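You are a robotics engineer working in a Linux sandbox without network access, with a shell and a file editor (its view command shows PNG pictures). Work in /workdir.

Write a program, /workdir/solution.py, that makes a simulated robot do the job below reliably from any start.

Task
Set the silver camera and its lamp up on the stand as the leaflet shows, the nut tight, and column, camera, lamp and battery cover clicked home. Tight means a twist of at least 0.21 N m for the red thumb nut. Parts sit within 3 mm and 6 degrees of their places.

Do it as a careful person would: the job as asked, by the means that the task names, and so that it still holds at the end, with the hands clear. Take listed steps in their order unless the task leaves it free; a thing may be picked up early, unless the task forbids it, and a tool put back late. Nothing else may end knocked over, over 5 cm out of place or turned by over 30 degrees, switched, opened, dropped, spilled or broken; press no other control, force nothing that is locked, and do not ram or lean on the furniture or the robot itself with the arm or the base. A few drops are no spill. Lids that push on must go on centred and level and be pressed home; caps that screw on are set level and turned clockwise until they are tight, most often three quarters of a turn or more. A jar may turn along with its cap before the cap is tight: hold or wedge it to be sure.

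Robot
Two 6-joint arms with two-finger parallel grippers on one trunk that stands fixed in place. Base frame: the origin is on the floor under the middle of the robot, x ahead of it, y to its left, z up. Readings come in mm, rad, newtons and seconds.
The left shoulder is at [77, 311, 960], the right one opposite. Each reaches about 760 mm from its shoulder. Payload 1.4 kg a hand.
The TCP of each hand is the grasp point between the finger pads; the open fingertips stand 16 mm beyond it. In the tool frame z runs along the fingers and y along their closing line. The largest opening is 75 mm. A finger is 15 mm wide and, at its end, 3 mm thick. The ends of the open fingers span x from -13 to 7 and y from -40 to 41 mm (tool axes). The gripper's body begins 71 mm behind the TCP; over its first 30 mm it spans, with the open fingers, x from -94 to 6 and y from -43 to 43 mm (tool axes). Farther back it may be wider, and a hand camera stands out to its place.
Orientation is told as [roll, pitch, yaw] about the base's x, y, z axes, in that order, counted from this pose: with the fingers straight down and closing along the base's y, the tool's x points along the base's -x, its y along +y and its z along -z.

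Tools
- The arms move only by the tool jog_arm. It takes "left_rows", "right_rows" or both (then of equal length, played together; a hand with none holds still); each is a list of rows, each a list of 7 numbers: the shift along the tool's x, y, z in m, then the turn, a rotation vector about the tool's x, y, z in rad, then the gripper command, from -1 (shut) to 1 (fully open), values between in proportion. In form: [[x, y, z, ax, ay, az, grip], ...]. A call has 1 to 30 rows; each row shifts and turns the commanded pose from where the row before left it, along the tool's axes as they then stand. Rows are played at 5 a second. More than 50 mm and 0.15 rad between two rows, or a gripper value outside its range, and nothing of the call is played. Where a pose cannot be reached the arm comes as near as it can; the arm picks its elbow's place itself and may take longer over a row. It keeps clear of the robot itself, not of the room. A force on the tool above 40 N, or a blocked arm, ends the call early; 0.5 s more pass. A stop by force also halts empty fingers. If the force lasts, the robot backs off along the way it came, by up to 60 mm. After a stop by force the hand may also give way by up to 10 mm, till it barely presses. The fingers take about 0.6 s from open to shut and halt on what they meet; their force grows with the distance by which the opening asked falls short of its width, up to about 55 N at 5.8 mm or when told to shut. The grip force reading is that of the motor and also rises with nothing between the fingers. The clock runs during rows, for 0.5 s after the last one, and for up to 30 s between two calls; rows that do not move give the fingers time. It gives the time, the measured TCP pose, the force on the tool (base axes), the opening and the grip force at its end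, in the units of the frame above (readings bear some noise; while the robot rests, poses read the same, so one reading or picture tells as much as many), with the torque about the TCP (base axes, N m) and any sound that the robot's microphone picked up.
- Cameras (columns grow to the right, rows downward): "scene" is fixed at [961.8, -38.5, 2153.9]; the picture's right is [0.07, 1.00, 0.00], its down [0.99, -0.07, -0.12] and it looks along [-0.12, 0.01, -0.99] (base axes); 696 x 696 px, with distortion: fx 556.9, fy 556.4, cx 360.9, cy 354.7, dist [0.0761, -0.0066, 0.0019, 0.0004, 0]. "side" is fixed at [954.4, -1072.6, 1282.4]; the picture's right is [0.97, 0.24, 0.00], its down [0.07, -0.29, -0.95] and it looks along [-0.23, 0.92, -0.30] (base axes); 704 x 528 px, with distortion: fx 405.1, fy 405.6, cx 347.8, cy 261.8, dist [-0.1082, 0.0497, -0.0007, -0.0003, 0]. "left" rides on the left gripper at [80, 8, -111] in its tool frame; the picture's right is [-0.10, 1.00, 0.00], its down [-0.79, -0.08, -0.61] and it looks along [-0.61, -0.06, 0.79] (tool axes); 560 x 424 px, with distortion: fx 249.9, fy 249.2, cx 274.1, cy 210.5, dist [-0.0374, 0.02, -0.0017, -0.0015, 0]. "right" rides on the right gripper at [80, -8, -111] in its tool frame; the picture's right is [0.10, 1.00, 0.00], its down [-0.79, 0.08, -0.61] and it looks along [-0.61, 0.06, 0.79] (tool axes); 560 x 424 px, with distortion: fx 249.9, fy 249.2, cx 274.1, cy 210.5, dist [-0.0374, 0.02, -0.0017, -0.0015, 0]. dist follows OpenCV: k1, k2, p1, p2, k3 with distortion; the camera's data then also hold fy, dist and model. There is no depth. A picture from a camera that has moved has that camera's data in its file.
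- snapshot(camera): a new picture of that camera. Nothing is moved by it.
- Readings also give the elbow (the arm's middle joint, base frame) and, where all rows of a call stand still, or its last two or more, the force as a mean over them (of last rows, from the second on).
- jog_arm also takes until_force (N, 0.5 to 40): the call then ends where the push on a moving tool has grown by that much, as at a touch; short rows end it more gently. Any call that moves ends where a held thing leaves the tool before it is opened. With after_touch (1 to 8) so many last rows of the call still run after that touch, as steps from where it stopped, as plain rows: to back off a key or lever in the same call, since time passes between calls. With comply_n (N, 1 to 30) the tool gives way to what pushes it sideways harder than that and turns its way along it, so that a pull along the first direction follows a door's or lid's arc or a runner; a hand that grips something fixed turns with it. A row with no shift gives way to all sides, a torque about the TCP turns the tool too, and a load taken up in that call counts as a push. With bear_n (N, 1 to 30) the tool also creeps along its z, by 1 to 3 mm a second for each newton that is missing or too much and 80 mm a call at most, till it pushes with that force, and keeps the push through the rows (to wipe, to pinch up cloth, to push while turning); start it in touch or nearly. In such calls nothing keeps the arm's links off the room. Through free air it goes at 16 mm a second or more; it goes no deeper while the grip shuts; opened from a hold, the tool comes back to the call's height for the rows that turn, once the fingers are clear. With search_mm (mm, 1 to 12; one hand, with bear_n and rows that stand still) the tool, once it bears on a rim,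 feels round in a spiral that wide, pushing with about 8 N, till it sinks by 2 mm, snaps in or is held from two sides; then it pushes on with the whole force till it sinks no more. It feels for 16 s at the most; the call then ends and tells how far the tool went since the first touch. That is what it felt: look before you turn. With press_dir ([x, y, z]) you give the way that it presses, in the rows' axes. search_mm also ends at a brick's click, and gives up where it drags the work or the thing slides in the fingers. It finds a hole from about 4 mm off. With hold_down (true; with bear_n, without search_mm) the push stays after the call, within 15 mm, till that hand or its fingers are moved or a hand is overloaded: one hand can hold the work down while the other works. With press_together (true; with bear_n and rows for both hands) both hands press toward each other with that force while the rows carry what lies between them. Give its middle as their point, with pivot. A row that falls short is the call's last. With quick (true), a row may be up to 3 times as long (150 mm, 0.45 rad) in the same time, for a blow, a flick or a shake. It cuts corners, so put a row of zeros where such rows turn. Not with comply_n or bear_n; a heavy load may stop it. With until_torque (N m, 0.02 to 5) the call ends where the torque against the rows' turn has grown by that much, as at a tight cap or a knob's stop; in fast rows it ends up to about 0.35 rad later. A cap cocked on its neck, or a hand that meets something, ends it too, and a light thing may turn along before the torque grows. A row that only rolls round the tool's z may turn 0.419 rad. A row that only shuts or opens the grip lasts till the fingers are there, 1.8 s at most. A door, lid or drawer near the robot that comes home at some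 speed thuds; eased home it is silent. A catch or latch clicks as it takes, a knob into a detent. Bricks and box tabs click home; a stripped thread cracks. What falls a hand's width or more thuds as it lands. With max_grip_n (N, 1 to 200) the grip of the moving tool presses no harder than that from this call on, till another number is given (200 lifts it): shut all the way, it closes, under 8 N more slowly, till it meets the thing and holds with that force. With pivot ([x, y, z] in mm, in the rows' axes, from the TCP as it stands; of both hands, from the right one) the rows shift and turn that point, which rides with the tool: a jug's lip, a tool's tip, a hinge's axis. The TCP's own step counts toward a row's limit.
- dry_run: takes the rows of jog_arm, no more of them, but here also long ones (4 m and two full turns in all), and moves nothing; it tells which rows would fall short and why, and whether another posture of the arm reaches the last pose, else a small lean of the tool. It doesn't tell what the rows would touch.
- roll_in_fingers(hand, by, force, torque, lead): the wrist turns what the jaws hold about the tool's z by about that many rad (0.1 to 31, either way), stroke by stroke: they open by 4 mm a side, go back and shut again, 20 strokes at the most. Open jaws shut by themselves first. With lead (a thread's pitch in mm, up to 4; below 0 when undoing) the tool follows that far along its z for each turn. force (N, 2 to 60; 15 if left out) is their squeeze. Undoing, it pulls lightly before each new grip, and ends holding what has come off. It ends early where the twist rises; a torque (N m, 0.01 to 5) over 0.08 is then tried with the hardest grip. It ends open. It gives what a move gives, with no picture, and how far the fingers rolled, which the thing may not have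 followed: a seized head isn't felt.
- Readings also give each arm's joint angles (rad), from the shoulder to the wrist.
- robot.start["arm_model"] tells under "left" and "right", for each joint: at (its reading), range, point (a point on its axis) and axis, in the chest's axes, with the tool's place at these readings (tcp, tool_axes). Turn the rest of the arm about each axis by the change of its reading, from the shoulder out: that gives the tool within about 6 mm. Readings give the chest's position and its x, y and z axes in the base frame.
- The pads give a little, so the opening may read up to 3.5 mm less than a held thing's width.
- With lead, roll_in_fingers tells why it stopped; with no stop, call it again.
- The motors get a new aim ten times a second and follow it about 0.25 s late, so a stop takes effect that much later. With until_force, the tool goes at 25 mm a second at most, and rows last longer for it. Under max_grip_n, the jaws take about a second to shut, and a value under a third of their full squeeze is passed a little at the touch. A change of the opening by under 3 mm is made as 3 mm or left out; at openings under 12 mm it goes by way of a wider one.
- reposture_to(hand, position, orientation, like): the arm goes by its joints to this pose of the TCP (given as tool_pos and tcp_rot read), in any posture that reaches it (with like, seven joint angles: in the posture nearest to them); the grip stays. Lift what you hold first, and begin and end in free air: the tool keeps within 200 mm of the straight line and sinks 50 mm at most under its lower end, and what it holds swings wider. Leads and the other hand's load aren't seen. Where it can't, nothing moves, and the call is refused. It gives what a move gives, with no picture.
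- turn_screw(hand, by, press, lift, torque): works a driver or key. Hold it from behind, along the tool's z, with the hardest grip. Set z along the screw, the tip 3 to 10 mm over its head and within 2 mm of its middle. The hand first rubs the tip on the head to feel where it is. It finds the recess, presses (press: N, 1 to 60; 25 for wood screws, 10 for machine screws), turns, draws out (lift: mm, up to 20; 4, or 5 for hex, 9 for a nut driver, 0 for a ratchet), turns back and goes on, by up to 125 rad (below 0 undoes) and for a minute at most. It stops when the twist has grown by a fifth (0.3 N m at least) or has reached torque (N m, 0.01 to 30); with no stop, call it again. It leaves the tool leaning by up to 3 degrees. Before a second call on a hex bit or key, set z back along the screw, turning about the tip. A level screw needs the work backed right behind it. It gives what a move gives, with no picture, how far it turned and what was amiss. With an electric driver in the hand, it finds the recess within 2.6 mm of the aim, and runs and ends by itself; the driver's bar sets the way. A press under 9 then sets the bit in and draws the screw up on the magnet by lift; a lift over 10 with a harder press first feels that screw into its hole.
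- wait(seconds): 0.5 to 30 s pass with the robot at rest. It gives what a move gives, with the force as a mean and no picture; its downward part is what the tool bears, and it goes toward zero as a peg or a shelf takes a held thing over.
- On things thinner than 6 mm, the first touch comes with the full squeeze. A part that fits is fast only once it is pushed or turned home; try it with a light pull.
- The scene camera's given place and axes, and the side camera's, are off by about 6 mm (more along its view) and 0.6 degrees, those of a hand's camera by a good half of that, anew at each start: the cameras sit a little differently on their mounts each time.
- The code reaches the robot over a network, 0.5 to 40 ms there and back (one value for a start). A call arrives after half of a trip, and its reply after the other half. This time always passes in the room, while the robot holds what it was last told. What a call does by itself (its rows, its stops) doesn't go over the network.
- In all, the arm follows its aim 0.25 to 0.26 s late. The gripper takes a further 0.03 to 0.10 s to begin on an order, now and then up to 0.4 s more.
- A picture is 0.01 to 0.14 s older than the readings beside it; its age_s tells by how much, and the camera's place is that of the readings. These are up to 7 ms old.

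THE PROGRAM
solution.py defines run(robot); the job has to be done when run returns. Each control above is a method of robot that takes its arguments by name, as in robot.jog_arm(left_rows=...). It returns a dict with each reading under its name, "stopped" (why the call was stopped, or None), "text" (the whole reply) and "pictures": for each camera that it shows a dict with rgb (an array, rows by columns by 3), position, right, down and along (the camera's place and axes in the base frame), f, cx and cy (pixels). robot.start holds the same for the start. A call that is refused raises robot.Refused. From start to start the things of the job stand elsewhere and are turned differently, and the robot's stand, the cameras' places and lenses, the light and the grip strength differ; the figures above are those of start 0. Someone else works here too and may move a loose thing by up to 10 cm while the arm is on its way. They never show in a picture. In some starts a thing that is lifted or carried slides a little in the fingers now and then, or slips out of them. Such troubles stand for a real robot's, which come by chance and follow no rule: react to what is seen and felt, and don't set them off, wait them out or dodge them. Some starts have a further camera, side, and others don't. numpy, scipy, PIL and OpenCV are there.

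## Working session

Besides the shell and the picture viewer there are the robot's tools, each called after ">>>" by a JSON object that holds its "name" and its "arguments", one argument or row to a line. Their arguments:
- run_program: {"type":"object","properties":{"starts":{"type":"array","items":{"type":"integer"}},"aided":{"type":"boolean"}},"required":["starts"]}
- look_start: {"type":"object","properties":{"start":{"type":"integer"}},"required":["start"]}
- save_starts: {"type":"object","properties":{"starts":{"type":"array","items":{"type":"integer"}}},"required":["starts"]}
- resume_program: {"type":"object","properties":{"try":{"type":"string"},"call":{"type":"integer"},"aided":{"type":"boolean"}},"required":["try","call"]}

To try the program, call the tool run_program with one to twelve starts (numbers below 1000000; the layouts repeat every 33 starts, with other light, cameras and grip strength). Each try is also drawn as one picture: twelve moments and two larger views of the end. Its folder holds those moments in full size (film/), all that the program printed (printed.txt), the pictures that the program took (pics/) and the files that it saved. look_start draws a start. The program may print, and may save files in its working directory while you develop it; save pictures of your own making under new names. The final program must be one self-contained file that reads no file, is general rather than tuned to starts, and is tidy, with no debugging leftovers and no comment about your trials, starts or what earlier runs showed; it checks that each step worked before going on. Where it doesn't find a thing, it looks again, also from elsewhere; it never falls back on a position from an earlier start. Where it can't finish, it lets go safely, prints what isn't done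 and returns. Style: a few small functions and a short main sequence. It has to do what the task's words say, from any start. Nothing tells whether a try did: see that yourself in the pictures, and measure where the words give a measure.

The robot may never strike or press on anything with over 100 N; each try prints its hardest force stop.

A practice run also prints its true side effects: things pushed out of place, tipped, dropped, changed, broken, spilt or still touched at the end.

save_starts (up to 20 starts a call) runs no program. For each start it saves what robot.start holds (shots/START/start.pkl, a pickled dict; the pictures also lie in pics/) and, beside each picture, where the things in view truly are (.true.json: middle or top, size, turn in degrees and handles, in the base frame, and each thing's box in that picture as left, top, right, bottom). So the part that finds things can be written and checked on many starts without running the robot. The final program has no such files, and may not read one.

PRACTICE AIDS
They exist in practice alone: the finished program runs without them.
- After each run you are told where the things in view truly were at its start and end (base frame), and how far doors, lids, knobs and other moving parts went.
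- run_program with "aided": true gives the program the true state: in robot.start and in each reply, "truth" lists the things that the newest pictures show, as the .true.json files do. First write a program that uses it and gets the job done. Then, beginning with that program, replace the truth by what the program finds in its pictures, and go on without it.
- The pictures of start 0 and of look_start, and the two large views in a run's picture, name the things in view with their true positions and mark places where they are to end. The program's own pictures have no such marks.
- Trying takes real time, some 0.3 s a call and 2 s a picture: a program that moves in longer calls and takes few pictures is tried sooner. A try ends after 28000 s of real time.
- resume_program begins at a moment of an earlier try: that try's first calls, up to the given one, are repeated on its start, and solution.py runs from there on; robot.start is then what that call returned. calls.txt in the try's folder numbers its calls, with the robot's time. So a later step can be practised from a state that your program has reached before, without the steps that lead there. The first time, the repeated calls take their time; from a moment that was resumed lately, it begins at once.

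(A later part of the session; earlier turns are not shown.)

```bash
cd /workdir && cat src/e_chain.py src/f_belief.py src/g_arm.py
```

```text
# ---------------------------------------------------------------- kinematics

def spin(axis, angles):
    """Rotation matrices about one axis."""
    K = skew(axis)
    return np.eye(3) + np.sin(angles)[..., None, None] * K + (1 - np.cos(angles))[..., None, None] * (K @ K)


def wrap(a):
    return (a + np.pi) % (2 * np.pi) - np.pi


def swing(a, b, axis):
    """The angle that turns a into b about the axis."""
    return np.arctan2((np.cross(a, b) * axis).sum(-1), (a * b).sum(-1) - (a * axis).sum(-1) * (b * axis).sum(-1))


class Chain:
    """One arm's six joints: a turn of the base, three pitches in one plane, the wrist's yaw and its roll."""
    USED = [0, 1, 3, 4, 5, 6]

    def __init__(self, start, side):
        model = start['arm_model'][side]
        chest = pose(start['chest position'], Rotation.from_matrix(np.transpose(start['chest axes'])).as_matrix())
        self.rest, self.range, points, axes = (np.array(model[k], float)[self.USED] for k in ('at', 'range', 'point', 'axis'))
        self.points, self.axes = apply(chest, points), unit(axes) @ chest[:3, :3].T
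        self.tool = chest @ pose(model['tcp'], Rotation.from_matrix(np.transpose(model['tool_axes'])).as_matrix())
        self.wrist = self.points[4] + self.axes[4] * ((self.points[5] - self.points[4]) @ self.axes[4])

    def links(self, q):
        """How each link has moved from the model's rest, for any number of postures."""
        q = np.asarray(q) - self.rest
        out = np.zeros(q.shape + (4, 4))
        out[..., 3, 3] = 1
        for j in range(6):
            R = out[..., j, :3, :3] = spin(self.axes[j], q[..., j])
            out[..., j, :3, 3] = self.points[j] - R @ self.points[j]
            if j:
                out[..., j, :, :] = out[..., j - 1, :, :] @ out[..., j, :, :]
        return out

    def forward(self, q):
        return self.links(q)[..., 5, :, :] @ self.tool

    def joints(self, q):
        """A point on each joint's axis, and the axis."""
        links = self.links(q)
        return ((links[..., :3, :3] @ self.points[..., None])[..., 0] + links[..., :3, 3],
                (links[..., :3, :3] @ self.axes[..., None])[..., 0])

    def jacobian(self, q):
        """The tool's twist, in its own axes, for a turn of each joint."""
        (points, axes), T = self.joints(q), self.forward(q)
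        return np.c_[np.cross(axes, T[:3, 3] - points) @ T[:3, :3], axes @ T[:3, :3]].T

    def solve(self, T):
        """The postures that give the tool poses T, and how many radians they keep from any limit."""
        (p0, p1, p2, p3, _, _), (a0, pitch, _, _, a4, a5) = self.points, self.axes
        motion = T @ inv(self.tool)
        wrist = motion[..., :3, :3] @ self.wrist + motion[..., :3, 3] - p0
        base = swing(np.cross(pitch, Z), wrist, a0)
        back = spin(a0, -base)
        R, wrist = back @ motion[..., :3, :3], (back @ wrist[..., None])[..., 0] + p0
        roll_axis = R @ a5
        yaw_axis = unit(np.cross(pitch, roll_axis)) * np.sign(np.cross(pitch, a5) @ a4)
        total = swing(a4, yaw_axis, pitch)
        pitched = spin(pitch, total)
        R = np.swapaxes(pitched, -1, -2) @ R
        yaw = swing(a5, R @ a5, a4)
        roll = swing(pitch, spin(a4, -yaw) @ R @ pitch, a5)
        reach = wrist - pitched @ (self.wrist - p3) - p1
        upper, fore = np.linalg.norm(p2 - p1), np.linalg.norm(p3 - p2)
        cosine = ((reach ** 2).sum(-1) - upper ** 2 - fore ** 2) / (2 * upper * fore)
        bend, bend_at_rest = np.arccos(np.clip(cosine, -1, 1)), swing(p2 - p1, p3 - p2, pitch)
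        elbow = np.sign(bend_at_rest) * bend - bend_at_rest
        shoulder = swing(p2 - p1 + spin(pitch, elbow) @ (p3 - p2), reach, pitch)
        q = self.rest + np.stack([base, shoulder, elbow, total - shoulder - elbow, yaw, roll], -1)
        q = wrap(q - self.range.mean(1)) + self.range.mean(1)
        slack = np.minimum(q - self.range[:, 0], self.range[:, 1] - q).min(-1)
        return q, np.minimum(slack, .5 * (bend - .25) - (cosine - 1).clip(min=0))

    def weight(self, q):
        """Roughly the torque (N m) of the arm's own weight on each joint."""
        points, axes = self.joints(q)
        hand = apply(self.forward(q), [-44, 0, -100])
        places = np.array([(points[1] + points[2]) / 2, points[2], (points[2] + points[3]) / 2, points[3], points[4], hand])
        carried = (np.array([1, 1, 2, 2, 3, 5]) >= np.arange(6)[:, None]) * [.6, .9, .5, .45, .45, .75]
        return (np.cross(places - points[:, None], -Z * .00981) @ axes[..., None] * carried[..., None]).sum((1, 2))
# ---------------------------------------------------------------- what is believed of every pose (a Kalman filter)

class Belief:
    """The joint uncertainty of all frames; each frame owns a slot of the state and takes its corrections."""
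    SIZE = 200

    def __init__(self):
        self.P, self.frames, self.used = np.zeros((self.SIZE, self.SIZE)), [], 0

    def allot(self, frame, cov):
        slot = slice(self.used, self.used + len(cov))
        self.P[slot, slot], self.used = cov, slot.stop
        self.frames.append(frame)
        return slot

    def relative(self, a, b):
        """The pose of b seen from a (None is the room), its dependence on the state, and its covariance."""
        T, H = b.place(), b.jacobian()
        if a:
            T = inv(a.place()) @ T
            H = H - adjoint(inv(T)) @ a.jacobian()
        return T, H, H @ self.P @ H.T

    def measure(self, a, b, T, info, pull=np.zeros(6), floor=np.zeros((6, 6))):
        """Take in that b, seen from a, is at T, as surely as info says but never surer than floor."""
        damp = np.linalg.inv(np.eye(6) + info @ floor)
        info, pull, step = damp @ info, damp @ pull, np.zeros(self.SIZE)
        for _ in range(2):
            now, H, cov = self.relative(a, b)
            gain = self.P @ H.T @ np.linalg.inv(np.eye(6) + info @ cov)
            change = gain @ (pull + info @ (H @ step - twist_of(inv(T) @ now))) - step
            for frame in self.frames:
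                frame.correct(change[frame.slot])
            step += change
        self.P = self.P - gain @ info @ H @ self.P
        self.P = (self.P + self.P.T) / 2


class Frame:
    """A pose that rides on a parent frame, or stands in the room."""

    def __init__(self, belief, parent, T, cov):
        self.belief, self.parent, self.T = belief, parent, T
        self.slot = belief.allot(self, cov)

    def place(self):
        return self.parent.place() @ self.T if self.parent else self.T

    def jacobian(self):
        J = adjoint(inv(self.T)) @ self.parent.jacobian() if self.parent else np.zeros((6, Belief.SIZE))
        J[:, self.slot] += np.eye(6)
        return J

    def correct(self, step):
        self.T = self.T @ expand(step)

    def loosen(self, cov):
        self.belief.P[self.slot, self.slot] += cov

    def reset(self, parent, T, cov):
        self.parent, self.T = parent, T
        self.belief.P[self.slot, :] = self.belief.P[:, self.slot] = 0
        self.loosen(cov)

    def attach(self, parent):
        """Ride on another frame from now on, staying in place."""
        self.T, H, _ = self.belief.relative(parent, self)
        change = np.eye(Belief.SIZE)
        change[self.slot] = H
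        self.belief.P, self.parent = change @ self.belief.P @ change.T, parent

    def rides_on(self, frame):
        return self is frame or bool(self.parent) and self.parent.rides_on(frame)
# ---------------------------------------------------------------- the arms

STIFFNESS = np.array([80, 80, 80, 10, 10, 10.])
LAG = np.array([.0075, .022, .018, .017, .013, .013])
JUMP = np.array([.0015, .004, .0015, .003, .003, .002])
POSE_WEIGHT = np.array([.0035, .0035, .0035, 1, 1, 1])
WOBBLE = np.array([.1, .08, .1, .15, .15, .2]) * DEG
WEIGHT = dict(column=1.5, bracket=1, nut=.1, lamp=1, camera=2, cover=.1, battery=.2, filter=.1, diffuser=.1)
FINGERS_DOWN = turn(Y, 180)


class Arm(Frame):
    """A hand's true tool frame. Its state holds, for each joint, the reading's offset, sag, play and wobble."""

    def __init__(self, robot, belief, side):
        self.robot, self.side, self.chain = robot, side, Chain(robot.start, side)
        base = adjoint(pose(-self.chain.points[0]))
        base = Frame(belief, None, np.eye(4), np.linalg.inv(base) @ spread(2, 2, 2, .4, .4, .4) @ np.linalg.inv(base).T)
        sigma = np.array([[2] * 6, [.03, .04, .1, .2, .2, .2], [.06] * 6, WOBBLE / DEG]) * DEG
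        super().__init__(belief, base, None, np.diag(sigma.ravel() ** 2))
        self.errors = np.array([[0] * 6, [.05, .05, .1, .35, .35, .35], [.16, .1, .1, .15, .07, .07], [0] * 6]) * DEG
        self.camera = Frame(belief, self, MOUNT[side], MOUNT_SPREAD)
        self.q = self.aim = self.chain.rest
        self.grip, self.held, self.links = 1, None, link_clouds(self.chain)
        self.read(robot.start)

    def told(self, reply):
        return pose(reply[self.side + '_tool_pos'], Rotation.from_euler('xyz', reply[self.side + '_tcp_rot']).as_matrix()) @ FINGERS_DOWN

    def read(self, reply):
        self.opening, self.squeeze = reply[self.side + '_gripper_width'], reply[self.side + '_finger_force']
        self.wrench = np.r_[reply[self.side + '_wrist_force'], reply[self.side + '_wrist_torque']]
        q = np.array(reply[self.side + '_joint angles'])[Chain.USED]
        J = self.chain.jacobian(q) * POSE_WEIGHT[:, None]
        self.moved(q + np.linalg.solve(J.T @ J + np.eye(6), J.T @ (POSE_WEIGHT * twist_of(inv(self.chain.forward(q)) @ self.told(reply)))))

    def moved(self, q):
        """Take in a new posture; the wobble is forgotten as the joints turn."""
        fade = np.exp(-abs(q - self.q) / .1 - abs(q - self.q).max() / .4)
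        wobble = np.arange(self.slot.stop - 6, self.slot.stop)
        self.belief.P[wobble] *= fade[:, None]
        self.belief.P[:, wobble] *= fade
        self.belief.P[wobble, wobble] += (1 - fade ** 2) * WOBBLE ** 2
        self.errors[3] *= fade
        self.q = q
        weight = self.chain.weight(q)
        load = weight - STIFFNESS * (self.aim - q)
        self.causes = np.array([np.ones(6), load, np.tanh(load / STIFFNESS / .007), np.ones(6)])
        self.lag = LAG + [0, .0021 * (weight[1] - 7), 0, .004 * (abs(weight[3]) - 1), 0, 0]
        self.correct(np.zeros(24))

    def correct(self, step):
        self.errors += step.reshape(4, 6)
        self.angles = self.q + (self.errors * self.causes).sum(0)
        self.T = self.chain.forward(self.angles)
        self.J = np.hstack(self.chain.jacobian(self.angles) * self.causes[:, None])

    def jacobian(self):
        J = adjoint(inv(self.T)) @ self.parent.jacobian()
        J[:, self.slot] += self.J
        return J

    def solve(self, T):
        """The readings at which the tool would truly be at T, and their distance from the limits."""
        q, slack = self.chain.solve(inv(self.parent.T) @ T)
        q = q - (self.angles - self.q)
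        return q, np.minimum(slack, np.minimum(q - self.chain.range[:, 0], self.chain.range[:, 1] - q).min(-1))

    def pose_at(self, q):
        return self.parent.T @ self.chain.forward(q + self.angles - self.q)

    def rows(self, aims):
        poses = self.chain.forward(np.vstack([self.aim, aims]))
        return [[*map(float, twist_of(inv(a) @ b) * [.001, .001, .001, 1, 1, 1]), float(self.grip)] for a, b in zip(poses, poses[1:])]

    def command(self, aims, hold=1, **options):
        """Play joint aims as rows, splitting those that are too long."""
        fine, last = [], self.aim
        for aim in aims:
            step = twist_of(inv(self.chain.forward(last)) @ self.chain.forward(aim))
            count = int(max(np.linalg.norm(step[:3]) / 44, np.linalg.norm(step[3:]) / .13)) + 1
            fine += list(np.linspace(last, aim, count + 1)[1:])
            last = aim
        fine += [last] * hold
        for i in range(0, len(fine), 30):
            reply = self.robot.jog_arm(**{self.side + '_rows': self.rows(fine[i:i + 30])}, **options)
            self.aim = fine[i:i + 30][-1]
            self.read(reply)
            self.other.read(reply)
            if reply['stopped'] or 'reach' in reply['text']:
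                log('STOP', reply['stopped'], reply['text'][:300])
                break
        return reply

    def effort(self, force, at=np.eye(4)):
        """How far the aims must lead to push with this force (N, room axes) at the frame `at` of the tool."""
        J = adjoint(inv(at)) @ self.chain.jacobian(self.angles)
        return J[:3].T @ (self.place() @ at)[:3, :3].T @ force / 1000 / STIFFNESS

    def neutral(self):
        """The lead that just carries the load."""
        lead = np.array([0, -.003, 0, 0, 0, 0])
        if self.held:
            lead += self.effort(Z * WEIGHT[self.held.name], inv(self.place()) @ self.held.place() @ pose(self.held.shape.middle))
        return lead

    def follow(self, postures, **options):
        """Go through postures, each aim leading by what the joint's friction will hold back."""
        aims, last, neutral = [], self.q, self.neutral()
        lead = np.clip(self.aim - self.q - neutral, -self.lag, self.lag)
        for q in postures:
            lead = np.clip(lead + 8 * (q - last), -self.lag, self.lag)
            aims.append(q + lead + neutral)
            last = q
        return self.command(aims, **options)

    def bear(self, goal, at, force, rows=3, hold=1):
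        """Lead the frame `at` toward a near goal, pushing with the force as well."""
        q = self.solve(goal @ inv(at))[0]
        aim = q + self.lag * np.tanh((q - self.q) / .002) + self.neutral() + self.effort(np.array(force, float), at)
        return self.command(np.linspace(self.aim, aim, rows + 1)[1:], hold)

    def line(self, T, step=25, **options):
        start = self.place()
        way = twist_of(inv(start) @ T)
        count = int(max(np.linalg.norm(way[:3]), 220 * np.linalg.norm(way[3:])) / step) + 1
        return self.follow(self.solve(np.array([blend(start, T, s) for s in np.linspace(0, 1, count + 1)[1:]]))[0], **options)

    def set_grip(self, opening, **options):
        self.grip = np.clip(opening / 37.5 - 1, -1, 1)
        return self.command([self.aim], hold=3, **options)

    def settle(self, goal, at=np.eye(4), tolerance=(1, 1, 1.5, 1.5, 1.5, 1), tries=6):
        """Bring the frame `at` of the tool onto the goal, using the stickiest joints least."""
        scale = 1 / (np.array(tolerance) * [1, 1, 1, DEG, DEG, DEG])
        leads = {way: self.neutral() + way * self.lag for way in (1, -1)}
        for k in range(tries + 1):
            error = twist_of(inv(self.place() @ at) @ goal) * scale
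            if abs(error).max() < 1 or k == tries:
                log('     settled', k, error / scale / [1, 1, 1, DEG, DEG, DEG])
                return abs(error).max() < 1
            J = adjoint(inv(at)) @ self.chain.jacobian(self.angles) * scale[:, None]
            options = []
            for moving in list(itertools.product((0, 1), repeat=6))[1:]:
                used = J * moving
                step = np.linalg.solve(used.T @ used + np.eye(6) * 300, used.T @ error)
                options.append((((error - used @ step) ** 2).sum() + ((used * JUMP) ** 2).sum(), step))
            step, before = min(options, key=lambda option: option[0])[1], self.q
            lead = np.where(step > 0, leads[1], np.where(step < 0, leads[-1], (leads[1] + leads[-1]) / 2))
            self.command(np.linspace(self.q + lead, self.q + step + lead, 3)[1:], hold=0)
            for way in (1, -1):
                stuck = abs(self.q - before) < .0015
                leads[way] += (way * step > 0) * np.where(stuck, step + way * .002, .8 * (before + step - self.q))

    def resync(self):
        told = self.chain.forward(self.q)
        reply = self.robot.reposture_to(hand=self.side, position=list(map(float, told[:3, 3])), orientation=list(map(float, Rotation.from_matrix((told @ FINGERS_DOWN)[:3, :3]).as_euler('xyz'))))
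        self.aim = self.q
        self.read(reply)
```

```bash
cd /workdir && cat src/c_vision.py src/h_world.py
```

```text
# ---------------------------------------------------------------- pictures and edge fitting

class Picture:
    """A picture with the lens distortion taken out, and the edge evidence in it."""

    def __init__(self, data):
        self.K = np.array([[data['f'], 0, data['cx']], [0, data.get('fy', data['f']), data['cy']], [0, 0, 1]])
        self.size = np.array(data['rgb'].shape[1::-1])
        maps = cv2.initUndistortRectifyMap(self.K, np.array(data.get('dist', np.zeros(5)), float), None, self.K,
                                           tuple(map(int, self.size)), cv2.CV_32FC1)
        self.rgb = cv2.remap(data['rgb'].astype(np.float32), *maps, cv2.INTER_CUBIC,
                             borderMode=cv2.BORDER_REPLICATE).clip(0, 255)
        self.valid = (np.minimum(*maps) > 2) & (maps[0] < self.size[0] - 3) & (maps[1] < self.size[1] - 3)
        self.told = pose(data['position'], Rotation.from_matrix(np.c_[data['right'], data['down'], data['along']]).as_matrix())
        soft = cv2.GaussianBlur(self.rgb ** GAMMA, (0, 0), .7)
        self.gx, self.gy = (cv2.Scharr(soft, -1, *d) / 32 for d in ((1, 0), (0, 1)))
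        around = cv2.GaussianBlur(soft.mean(2), (0, 0), 2.5) ** (1 / GAMMA) + 1
        self.level = (around * .03 + 1.5) * GAMMA * around ** (GAMMA - 1)
        self.maps = {}

    def project(self, points):
        return points[..., :2] / points[..., 2:].clip(min=1) * self.K.diagonal()[:2] + self.K[:2, 2]

    def ray(self, pixels):
        return np.c_[(np.atleast_2d(pixels) - self.K[:2, 2]) / self.K.diagonal()[:2], np.ones(len(np.atleast_2d(pixels)))]

    def inside(self, pixels):
        ok = ((pixels > 3) & (pixels < self.size - 4)).all(-1)
        u, v = np.where(ok[..., None], pixels, 0).astype(int).T
        return ok & self.valid[v, u].T

    @staticmethod
    def read(image, pixels):
        pixels = pixels.astype(np.float32)
        return cv2.remap(image, pixels[..., 0], pixels[..., 1], cv2.INTER_LINEAR, borderMode=cv2.BORDER_REPLICATE)

    def evidence(self, blur):
        """Edge evidence from 0 to 1 in 24 layers: 8 directions of any shade, then 16 that tell dark from bright."""
        if 0 not in self.maps:
            xx, xy, yy = (cv2.GaussianBlur((a * b).mean(2), (0, 0), .7)
                          for a, b in ((self.gx, self.gx), (self.gx, self.gy), (self.gy, self.gy)))
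            strength = np.sqrt(np.hypot(xx - yy, 2 * xy))
            direction = np.arctan2(2 * xy, xx - yy) / 2
            crest = (strength / (cv2.dilate(strength, np.ones((3, 3))) + 1e-3)) ** 2
            strength = crest * strength ** 2 / (strength ** 2 + self.level ** 2) * self.valid
            gx, gy = self.gx.mean(2), self.gy.mean(2)
            layers = [strength * np.cos(direction - k * np.pi / 8) ** 8 for k in range(8)]
            layers += [layers[k % 8] * (gx * np.cos(k * np.pi / 8) + gy * np.sin(k * np.pi / 8) > 0) for k in range(16)]
            self.maps[0] = np.array(layers, np.float32)
        if blur not in self.maps:
            self.maps[blur] = np.array([cv2.GaussianBlur(m, (0, 0), blur) for m in self.maps[0]]) * np.sqrt(1 + blur ** 2 / 1.2)
        return self.maps[blur]


class Outline:
    """Sample points on the visible edges of a shape at pose T (camera frame); others are (shape, pose, margin)."""

    def __init__(self, picture, shape, T, others=(), step=2.5):
        eye = inv(T)[:3, 3]
        rays = unit(eye - (shape.a + shape.b) / 2)
        f1, f2 = (shape.n1 * rays).sum(1), (shape.n2 * rays).sum(1)
        seen = np.where(shape.smooth > 0, f1 * f2 < 0, np.maximum(f1, f2) > .08)
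        a, b = apply(T, shape.a), apply(T, shape.b)
        length = np.linalg.norm(picture.project(b) - picture.project(a), axis=1).clip(max=800) / step
        counts = np.ceil(length).astype(int) * (seen & (np.minimum(a[:, 2], b[:, 2]) > 15) & (length > .2))
        index = np.repeat(np.arange(len(counts)), counts)
        fraction = (np.arange(len(index)) - np.repeat(np.cumsum(counts) - counts, counts) + .5) / counts[index]
        points, rim = shape.edge_points(index, fraction, eye)
        keep = picture.inside(picture.project(apply(T, points)))
        keep[keep] = ~shape.hides(eye, points[keep] + unit(eye - points[keep]) * (.3 + 2 * shape.bevel[index[keep], None]), -.2)
        for other, place, margin in others:
            keep[keep] = ~other.hides(inv(place)[:3, 3], apply(inv(place) @ T, points[keep]), margin)
        self.index, self.fraction, self.points = index[keep], fraction[keep], points[keep]
        index = self.index
        self.shade = shape.shade[index]
        self.weight = (shape.weight * length / counts.clip(min=1))[index] * np.where(rim[keep] | (self.shade != 0), 1, .6)
        seen_at = apply(T, self.points)
        self.pixels = picture.project(seen_at)
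        self.tangent = unit(picture.project(b[index]) - picture.project(a[index]))
        self.normal = self.tangent[:, ::-1] * [1, -1]
        lens = np.zeros((len(index), 2, 3))
        lens[:, 0, 0] = lens[:, 1, 1] = 1
        lens[:, :, 2] = -seen_at[:, :2] / seen_at[:, 2:]
        lens = (lens * picture.K[0, 0] / seen_at[:, 2, None, None]) @ T[:3, :3]
        self.flow = np.concatenate([lens, np.cross(self.points[:, None], lens)], 2)
        self.J = np.einsum('ni,nij->nj', self.normal, self.flow)

    def __len__(self):
        return len(self.index)

    def scores(self, picture, pixels, blur, some=slice(None)):
        """Mean edge evidence under the samples, for each set of pixel places."""
        normal = self.normal[some] * np.where(self.shade[some] < 0, -1, 1)[:, None]
        direction = np.round(np.arctan2(normal[:, 1], normal[:, 0]) * 8 / np.pi).astype(int)
        layer = np.where(self.shade[some] == 0, direction % 8, 8 + direction % 16)
        u = (pixels[..., 0] + .5).clip(0, picture.size[0] - 1).astype(int)
        v = (pixels[..., 1] + .5).clip(0, picture.size[1] - 1).astype(int)
        return picture.evidence(blur)[layer, v, u] @ self.weight[some] / self.weight[some].sum()

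    def offsets(self, picture, reach):
        """For each sample, how far along its normal the likeliest edge lies, and how clear that edge is."""
        steps = np.arange(-2 * reach - 1, 2 * reach + 1.1, .5)
        line = self.pixels[:, None] + steps[None, :, None] * self.normal[:, None]
        gx, gy = (sum(picture.read(g, line + s * self.tangent[:, None]) for s in (-1.3, 0, 1.3)) / 3
                  for g in (picture.gx, picture.gy))
        across = gx * self.normal[:, None, :1] + gy * self.normal[:, None, 1:]
        along = gx * self.tangent[:, None, :1] + gy * self.tangent[:, None, 1:]
        size = np.sqrt((across ** 2).mean(2))
        clear = (size ** 2 - 3 * (along ** 2).mean(2)).clip(min=0) * (across.mean(2) * self.shade[:, None] >= 0)
        clear = clear / (clear + picture.read(picture.level, self.pixels[None]).T ** 2)
        left, mid, right = size[:, :-2], size[:, 1:-1], size[:, 2:]
        place = steps[1:-1] + .25 * (right - left) / (2 * mid - left - right).clip(min=1e-6)
        merit = ((mid >= left) & (mid > right)) * clear[:, 1:-1] * mid ** .3 * np.exp(-.5 * (steps[1:-1] / reach) ** 2)
        rows, best = np.arange(len(self)), merit.argmax(1)
        found = merit[rows, best] > 0
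        return np.where(found, place[rows, best], 0), clear[rows, best + 1] * found


def search(picture, shape, T, cov, others, keep=3):
    """The few poses within the spread cov about T that the edge evidence favours most."""
    line = Outline(picture, shape, T, others)
    if len(line) < 8:
        return []
    some = slice(None, None, len(line) // 150 + 1)
    flow, rng = line.flow[some], np.random.default_rng(0)
    metric = np.einsum('nij,nik->jk', flow, flow) / len(flow)
    root = np.linalg.cholesky(cov + spread(*[.01] * 6))
    sizes, axes = np.linalg.eigh(root.T @ metric @ root)
    sizes, axes = np.sqrt(sizes.clip(min=1e-9)), root @ axes
    if sizes.max() < .8:
        return [T]
    blur = 1 if sizes.max() < 3 else 2 if sizes.max() < 10 else 3
    count = int(np.clip(np.prod(np.maximum(1, 3 * sizes / blur)) * 6, 300, 12000))
    draws = rng.normal(size=(count, 6)) * 1.2 * (sizes > .4 * blur)
    for blur, width in ((blur, blur), (min(blur, 2), .6 * blur), (1, .6), (1, 0)):
        twists = (draws @ axes.T).astype(np.float32)
        pixels = line.pixels[some].astype(np.float32) + (twists @ flow.reshape(-1, 6).T.astype(np.float32)).reshape(len(draws), -1, 2)
        merit = line.scores(picture, pixels, blur, some) - .004 * (draws ** 2).sum(1)
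        best = []
        for i in np.argsort(-merit)[:400]:
            if len(best) < (12 if width else keep) and all(np.linalg.norm((draws[i] - b) * sizes) > 1.5 * blur for b in best):
                best.append(draws[i])
        draws = np.repeat(best, 80, 0)
        draws += rng.normal(size=draws.shape) * np.minimum(width / sizes, .7) * (np.arange(len(draws)) % 80 > 0)[:, None]
    return [T @ expand(axes @ b) for b in best]


class Fit:
    """A shape's pose (camera frame) drawn onto the edges of a picture, from a start near it and a prior."""

    def __init__(self, picture, shape, T, prior, cov, others):
        stiffness = np.linalg.inv(cov + spread(*[.01] * 6))
        self.quality = self.merit = self.amount = 0
        self.T, self.info = T, np.zeros((6, 6))
        for reach in (2, 1.5, 1, 1):
            line = Outline(picture, shape, self.T, others)
            if len(line) < 8:
                return
            offset, clear = line.offsets(picture, reach)
            off_prior, step = twist_of(inv(prior) @ self.T), np.zeros(6)
            for _ in range(4):
                agree = 1 / (1 + ((offset - line.J @ step) / (.5 * reach)) ** 2) ** 2
                weight = line.weight * clear * agree / PIXEL_NOISE ** 2
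                self.info = line.J.T @ (weight[:, None] * line.J)
                pull = line.J.T @ (weight * offset)
                step = np.linalg.solve(self.info + stiffness, pull - stiffness @ off_prior)
            self.T = self.T @ expand(step)
        self.pull = pull - self.info @ step
        self.line, self.offset, self.trust = line, offset - line.J @ step, weight
        self.amount = line.weight.sum()
        self.quality = (line.weight * clear * np.exp(-.5 * (self.offset / .8) ** 2)).sum() / self.amount
        off_prior = twist_of(inv(prior) @ self.T)
        self.surprise = np.sqrt(off_prior @ stiffness @ off_prior)
        self.merit = self.quality - .004 * self.surprise ** 2


PIXEL_NOISE = .9
GAMMA = 2


def locate(picture, shape, prior, cov, others=()):
    fits = [Fit(picture, shape, T, prior, cov, others) for T in search(picture, shape, prior, cov, others)]
    return max(fits, key=lambda fit: fit.merit, default=None)
# ---------------------------------------------------------------- the bench as the robot knows it

ON_TABLE = spread(1, 1, .1, .05, .05, 1)
FIT_FLOOR = spread(.12, .12, .12, .1, .1, .1)


class Part(Frame):
    def __init__(self, belief, name, T, cov):
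        super().__init__(belief, None, T, cov)
        self.name, self.shape = name, SHAPES[name]


class Bench:
    def __init__(self, robot):
        self.robot, self.belief, self.parts = robot, Belief(), []
        self.arms = self.left, self.right = [Arm(robot, self.belief, side) for side in ('left', 'right')]
        self.left.other, self.right.other = self.right, self.left
        for arm in self.arms:
            self.fit_mount(arm, Picture(robot.start['pictures'][arm.side]))

    def fit_mount(self, arm, picture):
        """Find how the hand camera sits, from the outline of the fingers."""
        fingers = Shape()
        for shape, T in gripper(np.eye(4), arm.opening)[:2]:
            fingers.add(shape, T)
        fingers.done().solids = []
        prior, _, cov = self.belief.relative(arm.camera, arm)
        fit = locate(picture, fingers, prior, cov)
        if fit and fit.quality > .2:
            self.belief.measure(arm.camera, arm, fit.T, fit.info, fit.pull, FIT_FLOOR)

    def occluders(self, camera, but):
        view = inv(camera.place())
        hands = [(shape, view @ T, 1.5 if camera.rides_on(arm) else 5) for arm in self.arms
                 for shape, T in gripper(arm.place(), arm.opening)]
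        return hands + [(p.shape, view @ p.place(), -.1 if p.parent in but or any(b.parent is p for b in but) else 1)
                        for p in self.parts if p not in but]

    def snapshot(self, arm):
        return Picture(self.robot.snapshot(camera=arm.side)['pictures'][arm.side])

    def fit_part(self, picture, camera, part):
        prior, _, cov = self.belief.relative(camera, part)
        fit = locate(picture, part.shape, prior, cov + 2 * FIT_FLOOR, self.occluders(camera, [part]))
        good = bool(fit) and fit.quality > .28 and fit.amount > 15 and fit.surprise < 6
        if fit and fit.amount and (not good or fit.surprise > 2 or part.parent): log('   fit', part.name, good, 'q %.2f n %d s %.1f' % (fit.quality, fit.amount, fit.surprise), twist_of(inv(prior) @ fit.T) / [1, 1, 1, DEG, DEG, DEG])
        if good:
            self.belief.measure(camera, part, fit.T, fit.info, fit.pull, FIT_FLOOR)
        return fit if good else None

    def fit_group(self, picture, camera):
        """Find the camera's rough place from all standing parts at once."""
        standing = [p for p in self.parts if not any(p.rides_on(arm) for arm in self.arms)]
        view = inv(camera.place())
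        sizes = [len(Outline(picture, p.shape, view @ p.place(), self.occluders(camera, [p]))) for p in standing]
        if sum(sizes) < 100:
            return
        anchor, group = standing[np.argmax(sizes)], Shape()
        for p, size in zip(standing, sizes):
            if size:
                group.add(p.shape, inv(anchor.place()) @ p.place())
        prior, _, cov = self.belief.relative(camera, anchor)
        fit = locate(picture, group.done(), prior, cov, self.occluders(camera, standing))
        log('   group', anchor.name, 'q %.2f n %d s %.1f' % (fit.quality, fit.amount, fit.surprise), twist_of(inv(prior) @ fit.T) / [1, 1, 1, DEG, DEG, DEG])
        if fit.quality > .2:
            self.belief.measure(camera, anchor, fit.T, fit.info, fit.pull, spread(1.5, 1.5, 1.5, .5, .5, .5))

    def look(self, arm, group=False):
        picture = self.snapshot(arm)
        if group:
            self.fit_group(picture, arm.camera)
        view = inv(arm.camera.place())
        sizes = {p: len(Outline(picture, p.shape, view @ p.place(), self.occluders(arm.camera, [p]))) for p in self.parts}
        fits = {p: self.fit_part(picture, arm.camera, p) for p in sorted(self.parts, key=sizes.get, reverse=True) if sizes[p] > 20}
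        debug_picture(self, picture, arm.camera)
        return fits
```

```bash
cd /workdir && cat src/i_space.py src/j_grasp.py sol.py p1.py; cat solution.py; cat tab.py; cat mont.py
```

```text
# ---------------------------------------------------------------- clearances and free paths

def surface(solids, spacing):
    """Points spread over the faces of convex solids."""
    points = []
    for _, corners in solids:
        for triangle in corners[ConvexHull(corners).simplices]:
            n = int(np.linalg.norm(triangle - np.roll(triangle, 1, 0), axis=1).max() / spacing * 1.5) + 1
            points.append(np.array([(i, j, n - i - j) for i in range(n + 1) for j in range(n + 1 - i)]) / n @ triangle)
    points = np.concatenate([corners for _, corners in solids] + points)
    return points[np.unique((points / spacing).round(), axis=0, return_index=True)[1]]


class Cloud:
    """Balls that move together."""

    def __init__(self, points, sizes):
        self.points = np.array(points, float)
        self.sizes = sizes + np.zeros(len(self.points))
        self.middle = (self.points.min(0) + self.points.max(0)) / 2
        self.radius = (np.linalg.norm(self.points - self.middle, axis=1) + self.sizes).max()

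    def gap(self, points):
        return (cdist(points, self.points) - self.sizes).min(1)


def finger_clouds(side):
    tip, root = surface(FINGERS[side].solids[:2], 3.5), surface(FINGERS[side].solids[2:5], 8)
    return [Cloud(tip, 0), Cloud(root, np.clip(-.1 * (root[:, 2] + 15), 0, 4))]


def camera_cloud(mount):
    box = apply(mount, [0, 0, -14])
    return Cloud(np.linspace(box, [-10, 0, -135], 7), [27] + [13] * 6)


def link_clouds(chain):
    p = chain.points
    return {1: Cloud(np.linspace(p[1], p[2], 8), 52), 2: Cloud(np.linspace(p[2], p[3], 8), np.linspace(66, 48, 8)),
            3: Cloud([p[3], chain.wrist, p[4], p[4] + 22 * unit(p[4] - chain.wrist)], [48, 42, 44, 40])}


FINGER_CLOUDS = {side: finger_clouds(side) for side in FINGERS}
PALM_CLOUD = Cloud(surface(PALM.solids, 14), 5)
CAMERA_CLOUDS = {side: camera_cloud(mount) for side, mount in MOUNT.items()}
PART_CLOUDS = {name: Cloud(surface(shape.solids, 5), 0) for name, shape in SHAPES.items()}


def block(*limits):
    shape = Shape()
    shape.solid(box_corners(*limits))
    return shape.done(), np.eye(4)


FURNITURE = [block(100, 2000, -1500, 1500, 0, TABLE - 1.5), block(-200, 135, -400, 400, 850, 925), block(-200, 70, -70, 70, 0, 1600)]


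def hand_clouds(side, T, opening):
    """The clouds of a hand at the tool poses T, each with its poses."""
    clouds = [(PALM_CLOUD, T), (CAMERA_CLOUDS[side], T)]
    for finger, pieces in FINGER_CLOUDS.items():
        moved = T.copy()
        moved[:, :3, 3] += T[:, :3, 1] * finger * np.reshape(opening, (-1, 1)) / 2
        clouds += [(cloud, moved) for cloud in pieces]
    return clouds


def hand_obstacles(side, T, opening):
    return gripper(T, opening) + [(CAMERA_CLOUDS[side], T)]


def arm_clouds(arm, q, opening):
    links = arm.parent.T @ arm.chain.links(q + arm.angles - arm.q)
    return hand_clouds(arm.side, links[:, 5] @ arm.chain.tool, opening) + [(c, links[:, j]) for j, c in arm.links.items() if j > 1]


def arm_obstacles(arm, q, opening):
    links = arm.parent.T @ arm.chain.links(q + arm.angles - arm.q)
    return hand_obstacles(arm.side, links[5] @ arm.chain.tool, opening) + [(c, links[j]) for j, c in arm.links.items()]


def clearance(clouds, obstacles, most=30., least=-1.):
    """For each pose of the clouds, the gap to the nearest obstacle; it is exact only between least and most."""
    gaps = np.full(len(clouds[0][1]), float(most))
    middles = np.concatenate([T[:, :3, :3] @ cloud.middle + T[:, :3, 3] for cloud, T in clouds])
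    for obstacle, place in obstacles if len(gaps) else ():
        back = inv(place)
        for (cloud, T), rough in zip(clouds, obstacle.gap(apply(back, middles)).reshape(len(clouds), -1)):
            near = np.flatnonzero((rough - cloud.radius < gaps) & (gaps > least))
            for some in np.split(near, range(200, len(near), 200)) if len(near) else ():
                M = back @ T[some]
                points = cloud.points @ M[:, :3, :3].transpose(0, 2, 1) + M[:, None, :3, 3]
                gaps[some] = np.minimum(gaps[some], (obstacle.gap(points.reshape(-1, 3)).reshape(len(some), -1) - cloud.sizes).min(1))
    return gaps


def plan_path(arm, goal, obstacles, opening):
    """Postures that lead to the goal with room to spare: straight if that is free, else by one or two others."""
    def room(q):
        clouds = arm_clouds(arm, q, opening)
        if arm.held:
            clouds.append((PART_CLOUDS[arm.held.name], arm.pose_at(q) @ arm.held.T))
        return clearance(clouds, obstacles, 30)

    def travel(a, b):
        return np.linalg.norm((a - b) * JOINT_REACH, axis=-1)

    def leg(a, b):
        q = np.linspace(a, b, int(travel(a, b) / 12) + 2)[1:]
        needed = np.minimum(ends[0] + .2 * travel(q, arm.q), ends[1] + .2 * travel(q, goal)).clip(max=22)
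        return q if all((room(q[s]) >= needed[s]).all() for s in (slice(0, None, 4), slice(None))) else None

    ends = np.minimum(room(np.array([arm.q, goal])) - 3, 10)
    straight = leg(arm.q, goal)
    if straight is not None:
        return straight
    rng = np.random.default_rng(0)
    share = rng.uniform(-.3, 1.3, (1500, 1)).clip(0, 1)
    vias = arm.q + share * (goal - arm.q) + (rng.normal(size=(1500, 6)) * [.3, .3, .3, .5, .4, .5] + [0, -.3, 0, 0, 0, 0]) * rng.uniform(.15, 1.5, (1500, 1))
    vias = vias[arm.solve(arm.pose_at(vias))[1] > .08]
    vias = vias[np.argsort(travel(arm.q, vias) + travel(vias, goal))]
    vias = vias[room(vias) > 25]
    outs, ins = [], []
    for via in np.r_[vias[:20], vias[20::8]]:
        out, back = leg(arm.q, via), leg(via, goal)
        if out is not None and back is not None:
            return np.r_[out, back]
        outs += [] if out is None else [(via, out)]
        ins += [] if back is None else [(via, back)]
    for (a, out), (b, back) in itertools.product(outs[:8], ins[:8]):
        across = leg(a, b)
        if across is not None:
            return np.r_[out, across, back]
    return None


JOINT_REACH = np.array([500, 500, 420, 250, 200, 110])
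# ---------------------------------------------------------------- grasps

PAD = np.array([(x, 0, z) for z in np.arange(-12, 16.5, 2) for x in np.arange(6, -26, -2) if x > -9.4 - .7 * (11 - z)])
FINGERTIP = shift(z=-12)

# For each part: the axis that the fingers close along, the width there, and places for the fingertips.
HOLDS = {
    'column': [(X, 22, [(0, 0, z) for z in (25, 55, 78, 90)]), (Y, 16, [(0, 0, z) for z in (25, 55, 78, 90)])],
    'bracket': [(Y, 36, [(x, 0, z) for x in (0, -14, 14, -32, 32) for z in (1, 9)]),
                (Z, 9, [(x, y, 4.5) for x in (-28, 28) for y in (-3, 3)])],
    'nut': [(X, 30, [(0, y, 10) for y in (-4, 0, 4)])],
    'lamp': [(X, 69.5, [(0, y, z) for y in (1, 6) for z in (20, 40, 52, 58)]),
             (Y, 29, [(x, .4, z) for x in (-12, -6, 0, 6, 12) for z in (50, 57)]),
             (Z, 70, [(x, y, 35) for x in (-24, 0, 24) for y in (-4, 2)])],
    'camera': [(Y, 31, [(-18, 0, 44), (-18, 0, 36), (-25, 0, 42), (-30, 0, 30), (40, 0, 45)]),
               (Z, 57.7, [(x, y, 28.8) for x in (-16, 0, 16, 30) for y in (-4, 2)])],
    'cover': [(Y, 26, [(x, 0, 9.5) for x in (-16, -5, 0, 5, 16)]), (X, 58, [(0, y, 9.5) for y in (-4, 0, 4)])],
    'battery': [(X, 14, [(0, y, z) for y in (0, 3) for z in (10, 24, 34, 39)])],
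    'filter': [(Y, 3, [(-3, 0, 73), (3, 0, 73), (-22, 0, 50), (22, 0, 50)]), (X, 21, [(0, y, 73) for y in (-3, 3)]), (X, 64, [(0, 0, 35)])],
    'diffuser': [(Y, 3, [(-3, 0, 88), (3, 0, 88), (-22, 0, 50), (22, 0, 50)]), (X, 21, [(0, y, 86) for y in (-3, 3)]), (X, 64, [(0, 0, 35)])],
}
ROUND = {'nut': 18, 'battery': 18}
SYMMETRY = {'column': 2, 'cover': 2, 'filter': 2, 'diffuser': 2, **ROUND}


def turns_of(name):
    """The turns about its own axis that leave a part looking the same."""
    count = SYMMETRY.get(name, 1)
    return np.array([turn(Z, 360 * k / count) for k in range(count)])


class Grasps:
    """Ways to hold a part: tool poses in the part's frame, with the width held and a cost for a poor hold."""

    def __init__(self, name):
        shape, found = SHAPES[name], []
        for axis, width, tips in HOLDS[name]:
            across = Z if axis is not Z else X
            frames = [pose(tip, np.c_[np.cross(way * axis, across), way * axis, across]) @ turn(Y, a) @ FINGERTIP
                      for tip in tips for way in (1, -1) for a in np.arange(0, 360, 7.5)]
            found += [(T, width) for T in frames]
        T, width = map(np.array, zip(*found))
        part = [(shape, np.eye(4))]
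        free = np.min([clearance(hand_clouds('left', T @ shift(z=-back), wide(width)), part, 4) for back in (0, 15, 35)], 0)
        T, width, free = (a[free > 1] for a in (T, width, free))
        pads = [(PAD + Y * side * width[:, None, None] / 2) @ T[:, :3, :3].transpose(0, 2, 1) + T[:, None, :3, 3] for side in (1, -1)]
        touch = np.all([shape.gap(p.reshape(-1, 3)).reshape(len(T), -1) < 1.2 for p in pads], 0)
        area = touch.sum(1)
        centre = np.einsum('nk,nki->ni', touch, (pads[0] + pads[1]) / 2) / area.clip(min=1)[:, None]
        cost = 1.5 / np.sqrt(area.clip(min=1)) + .1 * (4 - free) + .015 * np.linalg.norm(centre[:, :2], axis=1)
        self.T, self.width, self.centre, self.cost = (a[area >= 4] for a in (T, width, centre, cost))


def wide(width):
    """The opening with which to come at a part."""
    return np.minimum(np.maximum(width + 16, 22), 75)


def eased(width):
    """The opening with which to leave a part."""
    return np.minimum(np.maximum(width + 9, 14), 75)


GRASPS = functools.lru_cache(None)(Grasps)


def ease_of(arm, T, opening, moves, obstacles, load=None):
    """The cost of having the tool at each pose T, and at these moves from it; infinite where that cannot be."""
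    poses = [move(T) for move in moves]
    postures, slack = map(np.array, zip(*[arm.solve(P) for P in poses]))
    cost = np.where(slack.min(0) > .07, 2 * (.25 - slack.min(0)).clip(min=0), np.inf)
    gap = np.full(len(T), 12.)
    for q in postures:
        ok = np.isfinite(cost) & (gap > 2.4)
        gap[ok] = np.minimum(gap[ok], clearance(arm_clouds(arm, q[ok], opening[ok]), obstacles, 12, 2.4))
    return np.where(gap > 2.4, cost + .04 * (12 - gap), np.inf)


def back(distance):
    return lambda T: T @ shift(z=-distance)


def up(distance):
    return lambda T: shift(z=distance) @ T
# development harness: executed inside solution.py's namespace
import glob,sys,pickle,time,json,os
for _f in sorted(glob.glob('/workdir/src/[a-y]_*.py')): exec(compile(open(_f).read(),_f,'exec'))
np.set_printoptions(precision=2,suppress=True,linewidth=220)
_LOG=open('log.txt','w',buffering=1) if '/runs/' in os.getcwd() else sys.stdout
def log(*a): print(*a,file=_LOG)
_N=[0]
def debug_picture(bench,pic,camera,s=2):
    _N[0]+=1; view=inv(camera.place())
    im=cv2.resize((255*(pic.rgb[:,:,::-1]/255)**.7).astype(np.uint8),None,fx=s,fy=s,interpolation=cv2.INTER_CUBIC)
    for p in bench.parts:
        l=Outline(pic,p.shape,view@p.place(),bench.occluders(camera,[p]),2.5)
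        for x in l.pixels: cv2.circle(im,tuple(np.round((x*s+(s-1)/2)*8).astype(int).tolist()),5,(0,255,0),-1,cv2.LINE_AA,3)
    if camera.parent: im=im[::-1,::-1]
    cv2.imwrite('o%03d.jpg'%_N[0],im,[cv2.IMWRITE_JPEG_QUALITY,88]); log('  pic o%03d'%_N[0],'call',_CALLS[0])
_CALLS=[0]
class Spy:
    def __init__(s,r): s.r=r; s.start=r.start; s.Refused=r.Refused; s.last=r.start
    def __getattr__(s,n):
        f=getattr(s.r,n)
        def g(**k):
            d=f(**k); _CALLS[0]+=1
            if n not in('dry_run','snapshot'):
                s.last=d
                extra=[l for l in d['text'].split('\n') if l and not l.startswith(('time_s','left_','right_','chest','left joints allow','right joints allow'))]
                if extra and n!='snapshot': log('  [%d]'%_CALLS[0],n,d['stopped'],extra)
            return d
        return g
NAMES={'photo stand foot':'foot','camera bracket':'bracket','green battery':'battery','amber filter':'filter','white diffuser':'diffuser','square column':'column','red thumb nut':'nut','silver camera':'camera','black photo lamp':'lamp','blue battery cover':'cover','camera parts holder':'holder'}
def truepose(t):
    n=NAMES[t['name']]; T=pose(t['centre'])@turn(Z,t['yaw'])@turn(X,t['tilt'] if t['tilt']>80 else 0)
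    return T@pose(-SHAPES[n].middle)
def truth_of(s):
    out={}
    for f in glob.glob(f'/workdir/shots/{s}/pics/*.true.json'):
        for x in json.load(open(f))['things']: out[(x['name'],tuple(x['centre']))]=x
    return list(out.values())
def start_no(): return int(os.getcwd().split('start')[-1].split('_')[0])
def from_truth(bench,s=None):
    P={}
    for t in truth_of((start_no() if s is None else s)%33):
        if t['name'] in NAMES:
            n=NAMES[t['name']]; T=truepose(t); tl=3 if n in('filter','diffuser') else 1 if n in('column','camera') else .05
            a=adjoint(inv(T)@pose(t['centre']))
            p=Part(bench.belief,n,T,a@spread(1,1,.2,tl,tl,1)@a.T); bench.parts.append(p); P[n if n not in P else n+'2']=p
    return P
def sc(T): return twist_of(T)/[1,1,1,DEG,DEG,DEG]
def tool(p,az,tilt): return pose(p)@turn(Z,az)@turn(Y,-tilt)@FINGERS_DOWN
def view_pose(t,az,tilt,dist=170,off=22):
    T=tool([0,0,0],az,tilt); a=(37.6-off)*DEG
    return pose(np.array(t)-apply(T,np.array([80,0,-111])+dist*np.array([-np.sin(a),0,np.cos(a)])))@T

class Fake:
    def __init__(s,n): s.start=pickle.load(open(f'/workdir/shots/{n}/start.pkl','rb'))
def bystanders(P):
    f=P['foot'].place()[:3,3]; out=[]
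    for d,h,x,y in ((330,170,255,-120),(240,82,20,-480),(230,40,235,185)):
        s=Shape(); s.prism(disc(d),0,h); out.append((s.done(),shift(f[0]+x,f[1]+y,760)))
    s=Shape(); s.solid(np.r_[box_corners(-220,220,-110,100,0,0),box_corners(-220,220,-10,60,275,275)]); out.append((s.done(),shift(f[0]+88,f[1]+478,760)@turn(Z,-48)))
    return out
from sol import *
t=time.time()
for n in HOLDS: g=GRASPS(n); print(n,len(g.T),np.unique(g.width,return_counts=True),'%.1f'%(time.time()-t))
SEAT={'column':('foot',shift(z=15),30),'bracket':('column',shift(z=110),20),'nut':('bracket',shift(z=9),12),'lamp':('bracket',shift(60,0,9),8),'battery':('lamp',shift(15,0,44),26),'battery2':('lamp',shift(-15,0,44),26),'cover':('lamp',shift(z=70),8),'filter':('lamp',shift(0,-20,20),42),'diffuser':('lamp',shift(0,-28,8),54),'camera':('bracket',shift(-68,0,9),8)}
for s in range(33):
    B=Bench(Fake(s)); P=from_truth(B,s); by=bystanders(P); line='%2d %d,%d'%(s,*P['foot'].T[:2,3]); t=time.time()
    if P['foot'].T[0,1]<0: P['foot'].T=P['foot'].T@turn(Z,180)
    for n,(on,seat,depth) in SEAT.items():
        p=P[n]; g=GRASPS(p.name); obs=FURNITURE+by+[(o.shape,o.place()) for o in B.parts if o is not p]; goal=P[on].place()@seat; S=turns_of(p.name); line+=' |'+n[:3]
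        for a in B.arms:
            pk=ease_of(a,(p.place()@S[:,None]@g.T).reshape(-1,4,4),np.tile(wide(g.width),len(S)),[back(0),back(45),up(35)],obs).reshape(len(S),-1).min(0)
            pl=ease_of(a,(goal@S[:,None]@g.T).reshape(-1,4,4),np.tile(eased(g.width),len(S)),[back(0),back(35),up(depth+10)],obs).reshape(len(S),-1).min(0)
            tot=pk+pl+g.cost; i=tot.argmin()
            line+=' '+(('%s%d'%(a.side[0].upper(),g.width[i])) if np.isfinite(tot[i]) else ('p' if np.isfinite(pk).any() else '-')+('q' if np.isfinite(pl).any() else '-')).ljust(3)
        p.T=goal@(shift(z=-16) if n[:3] in('bat','fil') else np.eye(4))
    print(line,'%.0f'%(time.time()-t),flush=True)
exec(open('/workdir/devrun.py').read())
def run(robot):
    robot=Spy(robot); B=Bench(robot); P=from_truth(B); R=B.right; L=B.left
    col=P['column']; foot=P['foot']; rng=np.random.default_rng(0)
    L.line(tool([300,300,1000],0,20))
    R.line(tool([330,-250,1020],0,20))
    R.line(view_pose(foot.place()[:3,3]+[0,0,40],30,25,230),hold=2); B.look(R,True)
    g=tool([0,0,95],90,32)
    R.line(col.place()@g@shift(z=-55),hold=2); B.look(R,True)
    R.set_grip(45)
    R.line(col.place()@g,step=12); R.settle(col.place()@g,tolerance=(2,1,2,2,2,2)); B.look(R)
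    R.set_grip(0); R.held=col
    col.attach(R); col.loosen(spread(1,1,1,2,1,2))
    def at(): return inv(R.place())@col.place()
    def mouth(): return foot.place()@shift(z=45)
    def rel(tag=''): e=sc(inv(mouth())@col.place()); log('REL',tag,e,'F',R.wrench[:3]); return e
    R.line(shift(z=25)@R.place(),step=5); R.line(shift(z=45)@R.place(),hold=2); B.look(R)
    R.line(mouth()@shift(z=25)@inv(at()),hold=2); B.look(R)
    for trial in range(12):
        th=[0,3][trial%2]; d=np.array([1,1,0.])*[rng.choice([-1,1]),rng.choice([-1,1]),0]
        tilt=pose(R=rotation(np.cross(Z,d)*th*DEG)); off=-d*1.2*(th>0)
        log('TRIAL',trial,th,d)
        hover=mouth()@pose(off+Z*4)@tilt
        R.line(hover@inv(at()),step=6); R.settle(hover,at()); B.look(R); R.settle(hover,at()); rel('hover')
        R.bear(mouth()@pose(off-Z)@tilt,at(),[0,0,-1]); e=rel('land')
        for k in range(6):
            if e[2]<-2.5: break
            aimat=d*.5*(th>0); way=unit(np.r_[aimat[:2]-e[:2],0]); f=[0,1.5,2.5,3,3.5,4][k]
            R.bear(mouth()@pose(aimat*(k>0)+np.r_[e[:2],0]*(k==0)+Z*(e[2]-2))@tilt,at(),mouth()[:3,:3]@(way*f-4*Z),rows=2); e=rel('f%.1f'%f)
        if e[2]>=-2.5: B.look(R); rel('seen')
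        R.line(shift(z=12-e[2])@R.place(),step=5)
import pickle,json,glob
def truth(s):
    out={}
    for f in glob.glob(f'shots/{s}/pics/*.true.json'):
        for x in json.load(open(f))['things']:
            out[(x['name'],tuple(x['centre']))]=x
    return list(out.values())
if __name__=='__main__':
  for s in range(34):
    t=truth(s)
    def g(n,full=True):
        r=[x for x in t if x['name']==n]
        return ' '.join('%d,%d,%d/%d/%d'%(*x['centre'],x['yaw'],x['tilt']) if full else '%d,%d/%d'%(*x['centre'][:2],x['tilt']) for x in r)
    print(s,'F',g('photo stand foot'),'B',g('camera bracket'),'C',g('silver camera'),'L',g('black photo lamp'),'cov',g('blue battery cover'),'N',g('red thumb nut',0),'bat',g('green battery',0),'col',g('square column',0))
import sys,cv2,numpy as np
def mont(files,cols=3,scale=1,rot=False,out='v/a.png',crop=None,label=True):
    ims=[]
    for f in files:
        im=cv2.imread(f) if isinstance(f,str) else f
        if crop: im=im[crop[1]:crop[3],crop[0]:crop[2]]
        if rot: im=im[::-1,::-1]
        im=cv2.resize(im,None,fx=scale,fy=scale,interpolation=cv2.INTER_CUBIC if scale>1 else cv2.INTER_AREA)
        if label and isinstance(f,str): cv2.putText(im,f.split('/')[-1][:-4],(3,14),0,.5,(0,255,0),1)
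        ims.append(im)
    h=max(i.shape[0] for i in ims); w=max(i.shape[1] for i in ims)
    ims=[cv2.copyMakeBorder(i,0,h-i.shape[0],0,w-i.shape[1],0) for i in ims]
    while len(ims)%cols: ims.append(np.zeros_like(ims[0]))
    cv2.imwrite(out,np.vstack([np.hstack(ims[i:i+cols]) for i in range(0,len(ims),cols)]))
if __name__=='__main__':
    mont(sys.argv[4:],int(sys.argv[1]),float(sys.argv[2]),sys.argv[3]=='r')
def crop(run,n,side,x,y,w,size=480,gam=1.0):
    im=cv2.imread(f'runs/{run}/pics/{n:03d}_{side}.png')[::-1,::-1]
    M=np.array([[size/w,0,size/2-x*size/w],[0,size/w,size/2-y*size/w]])
    im=cv2.warpAffine(im,M,(size,size),flags=cv2.INTER_CUBIC)
    return (255*(im/255.)**gam).astype(np.uint8)
```

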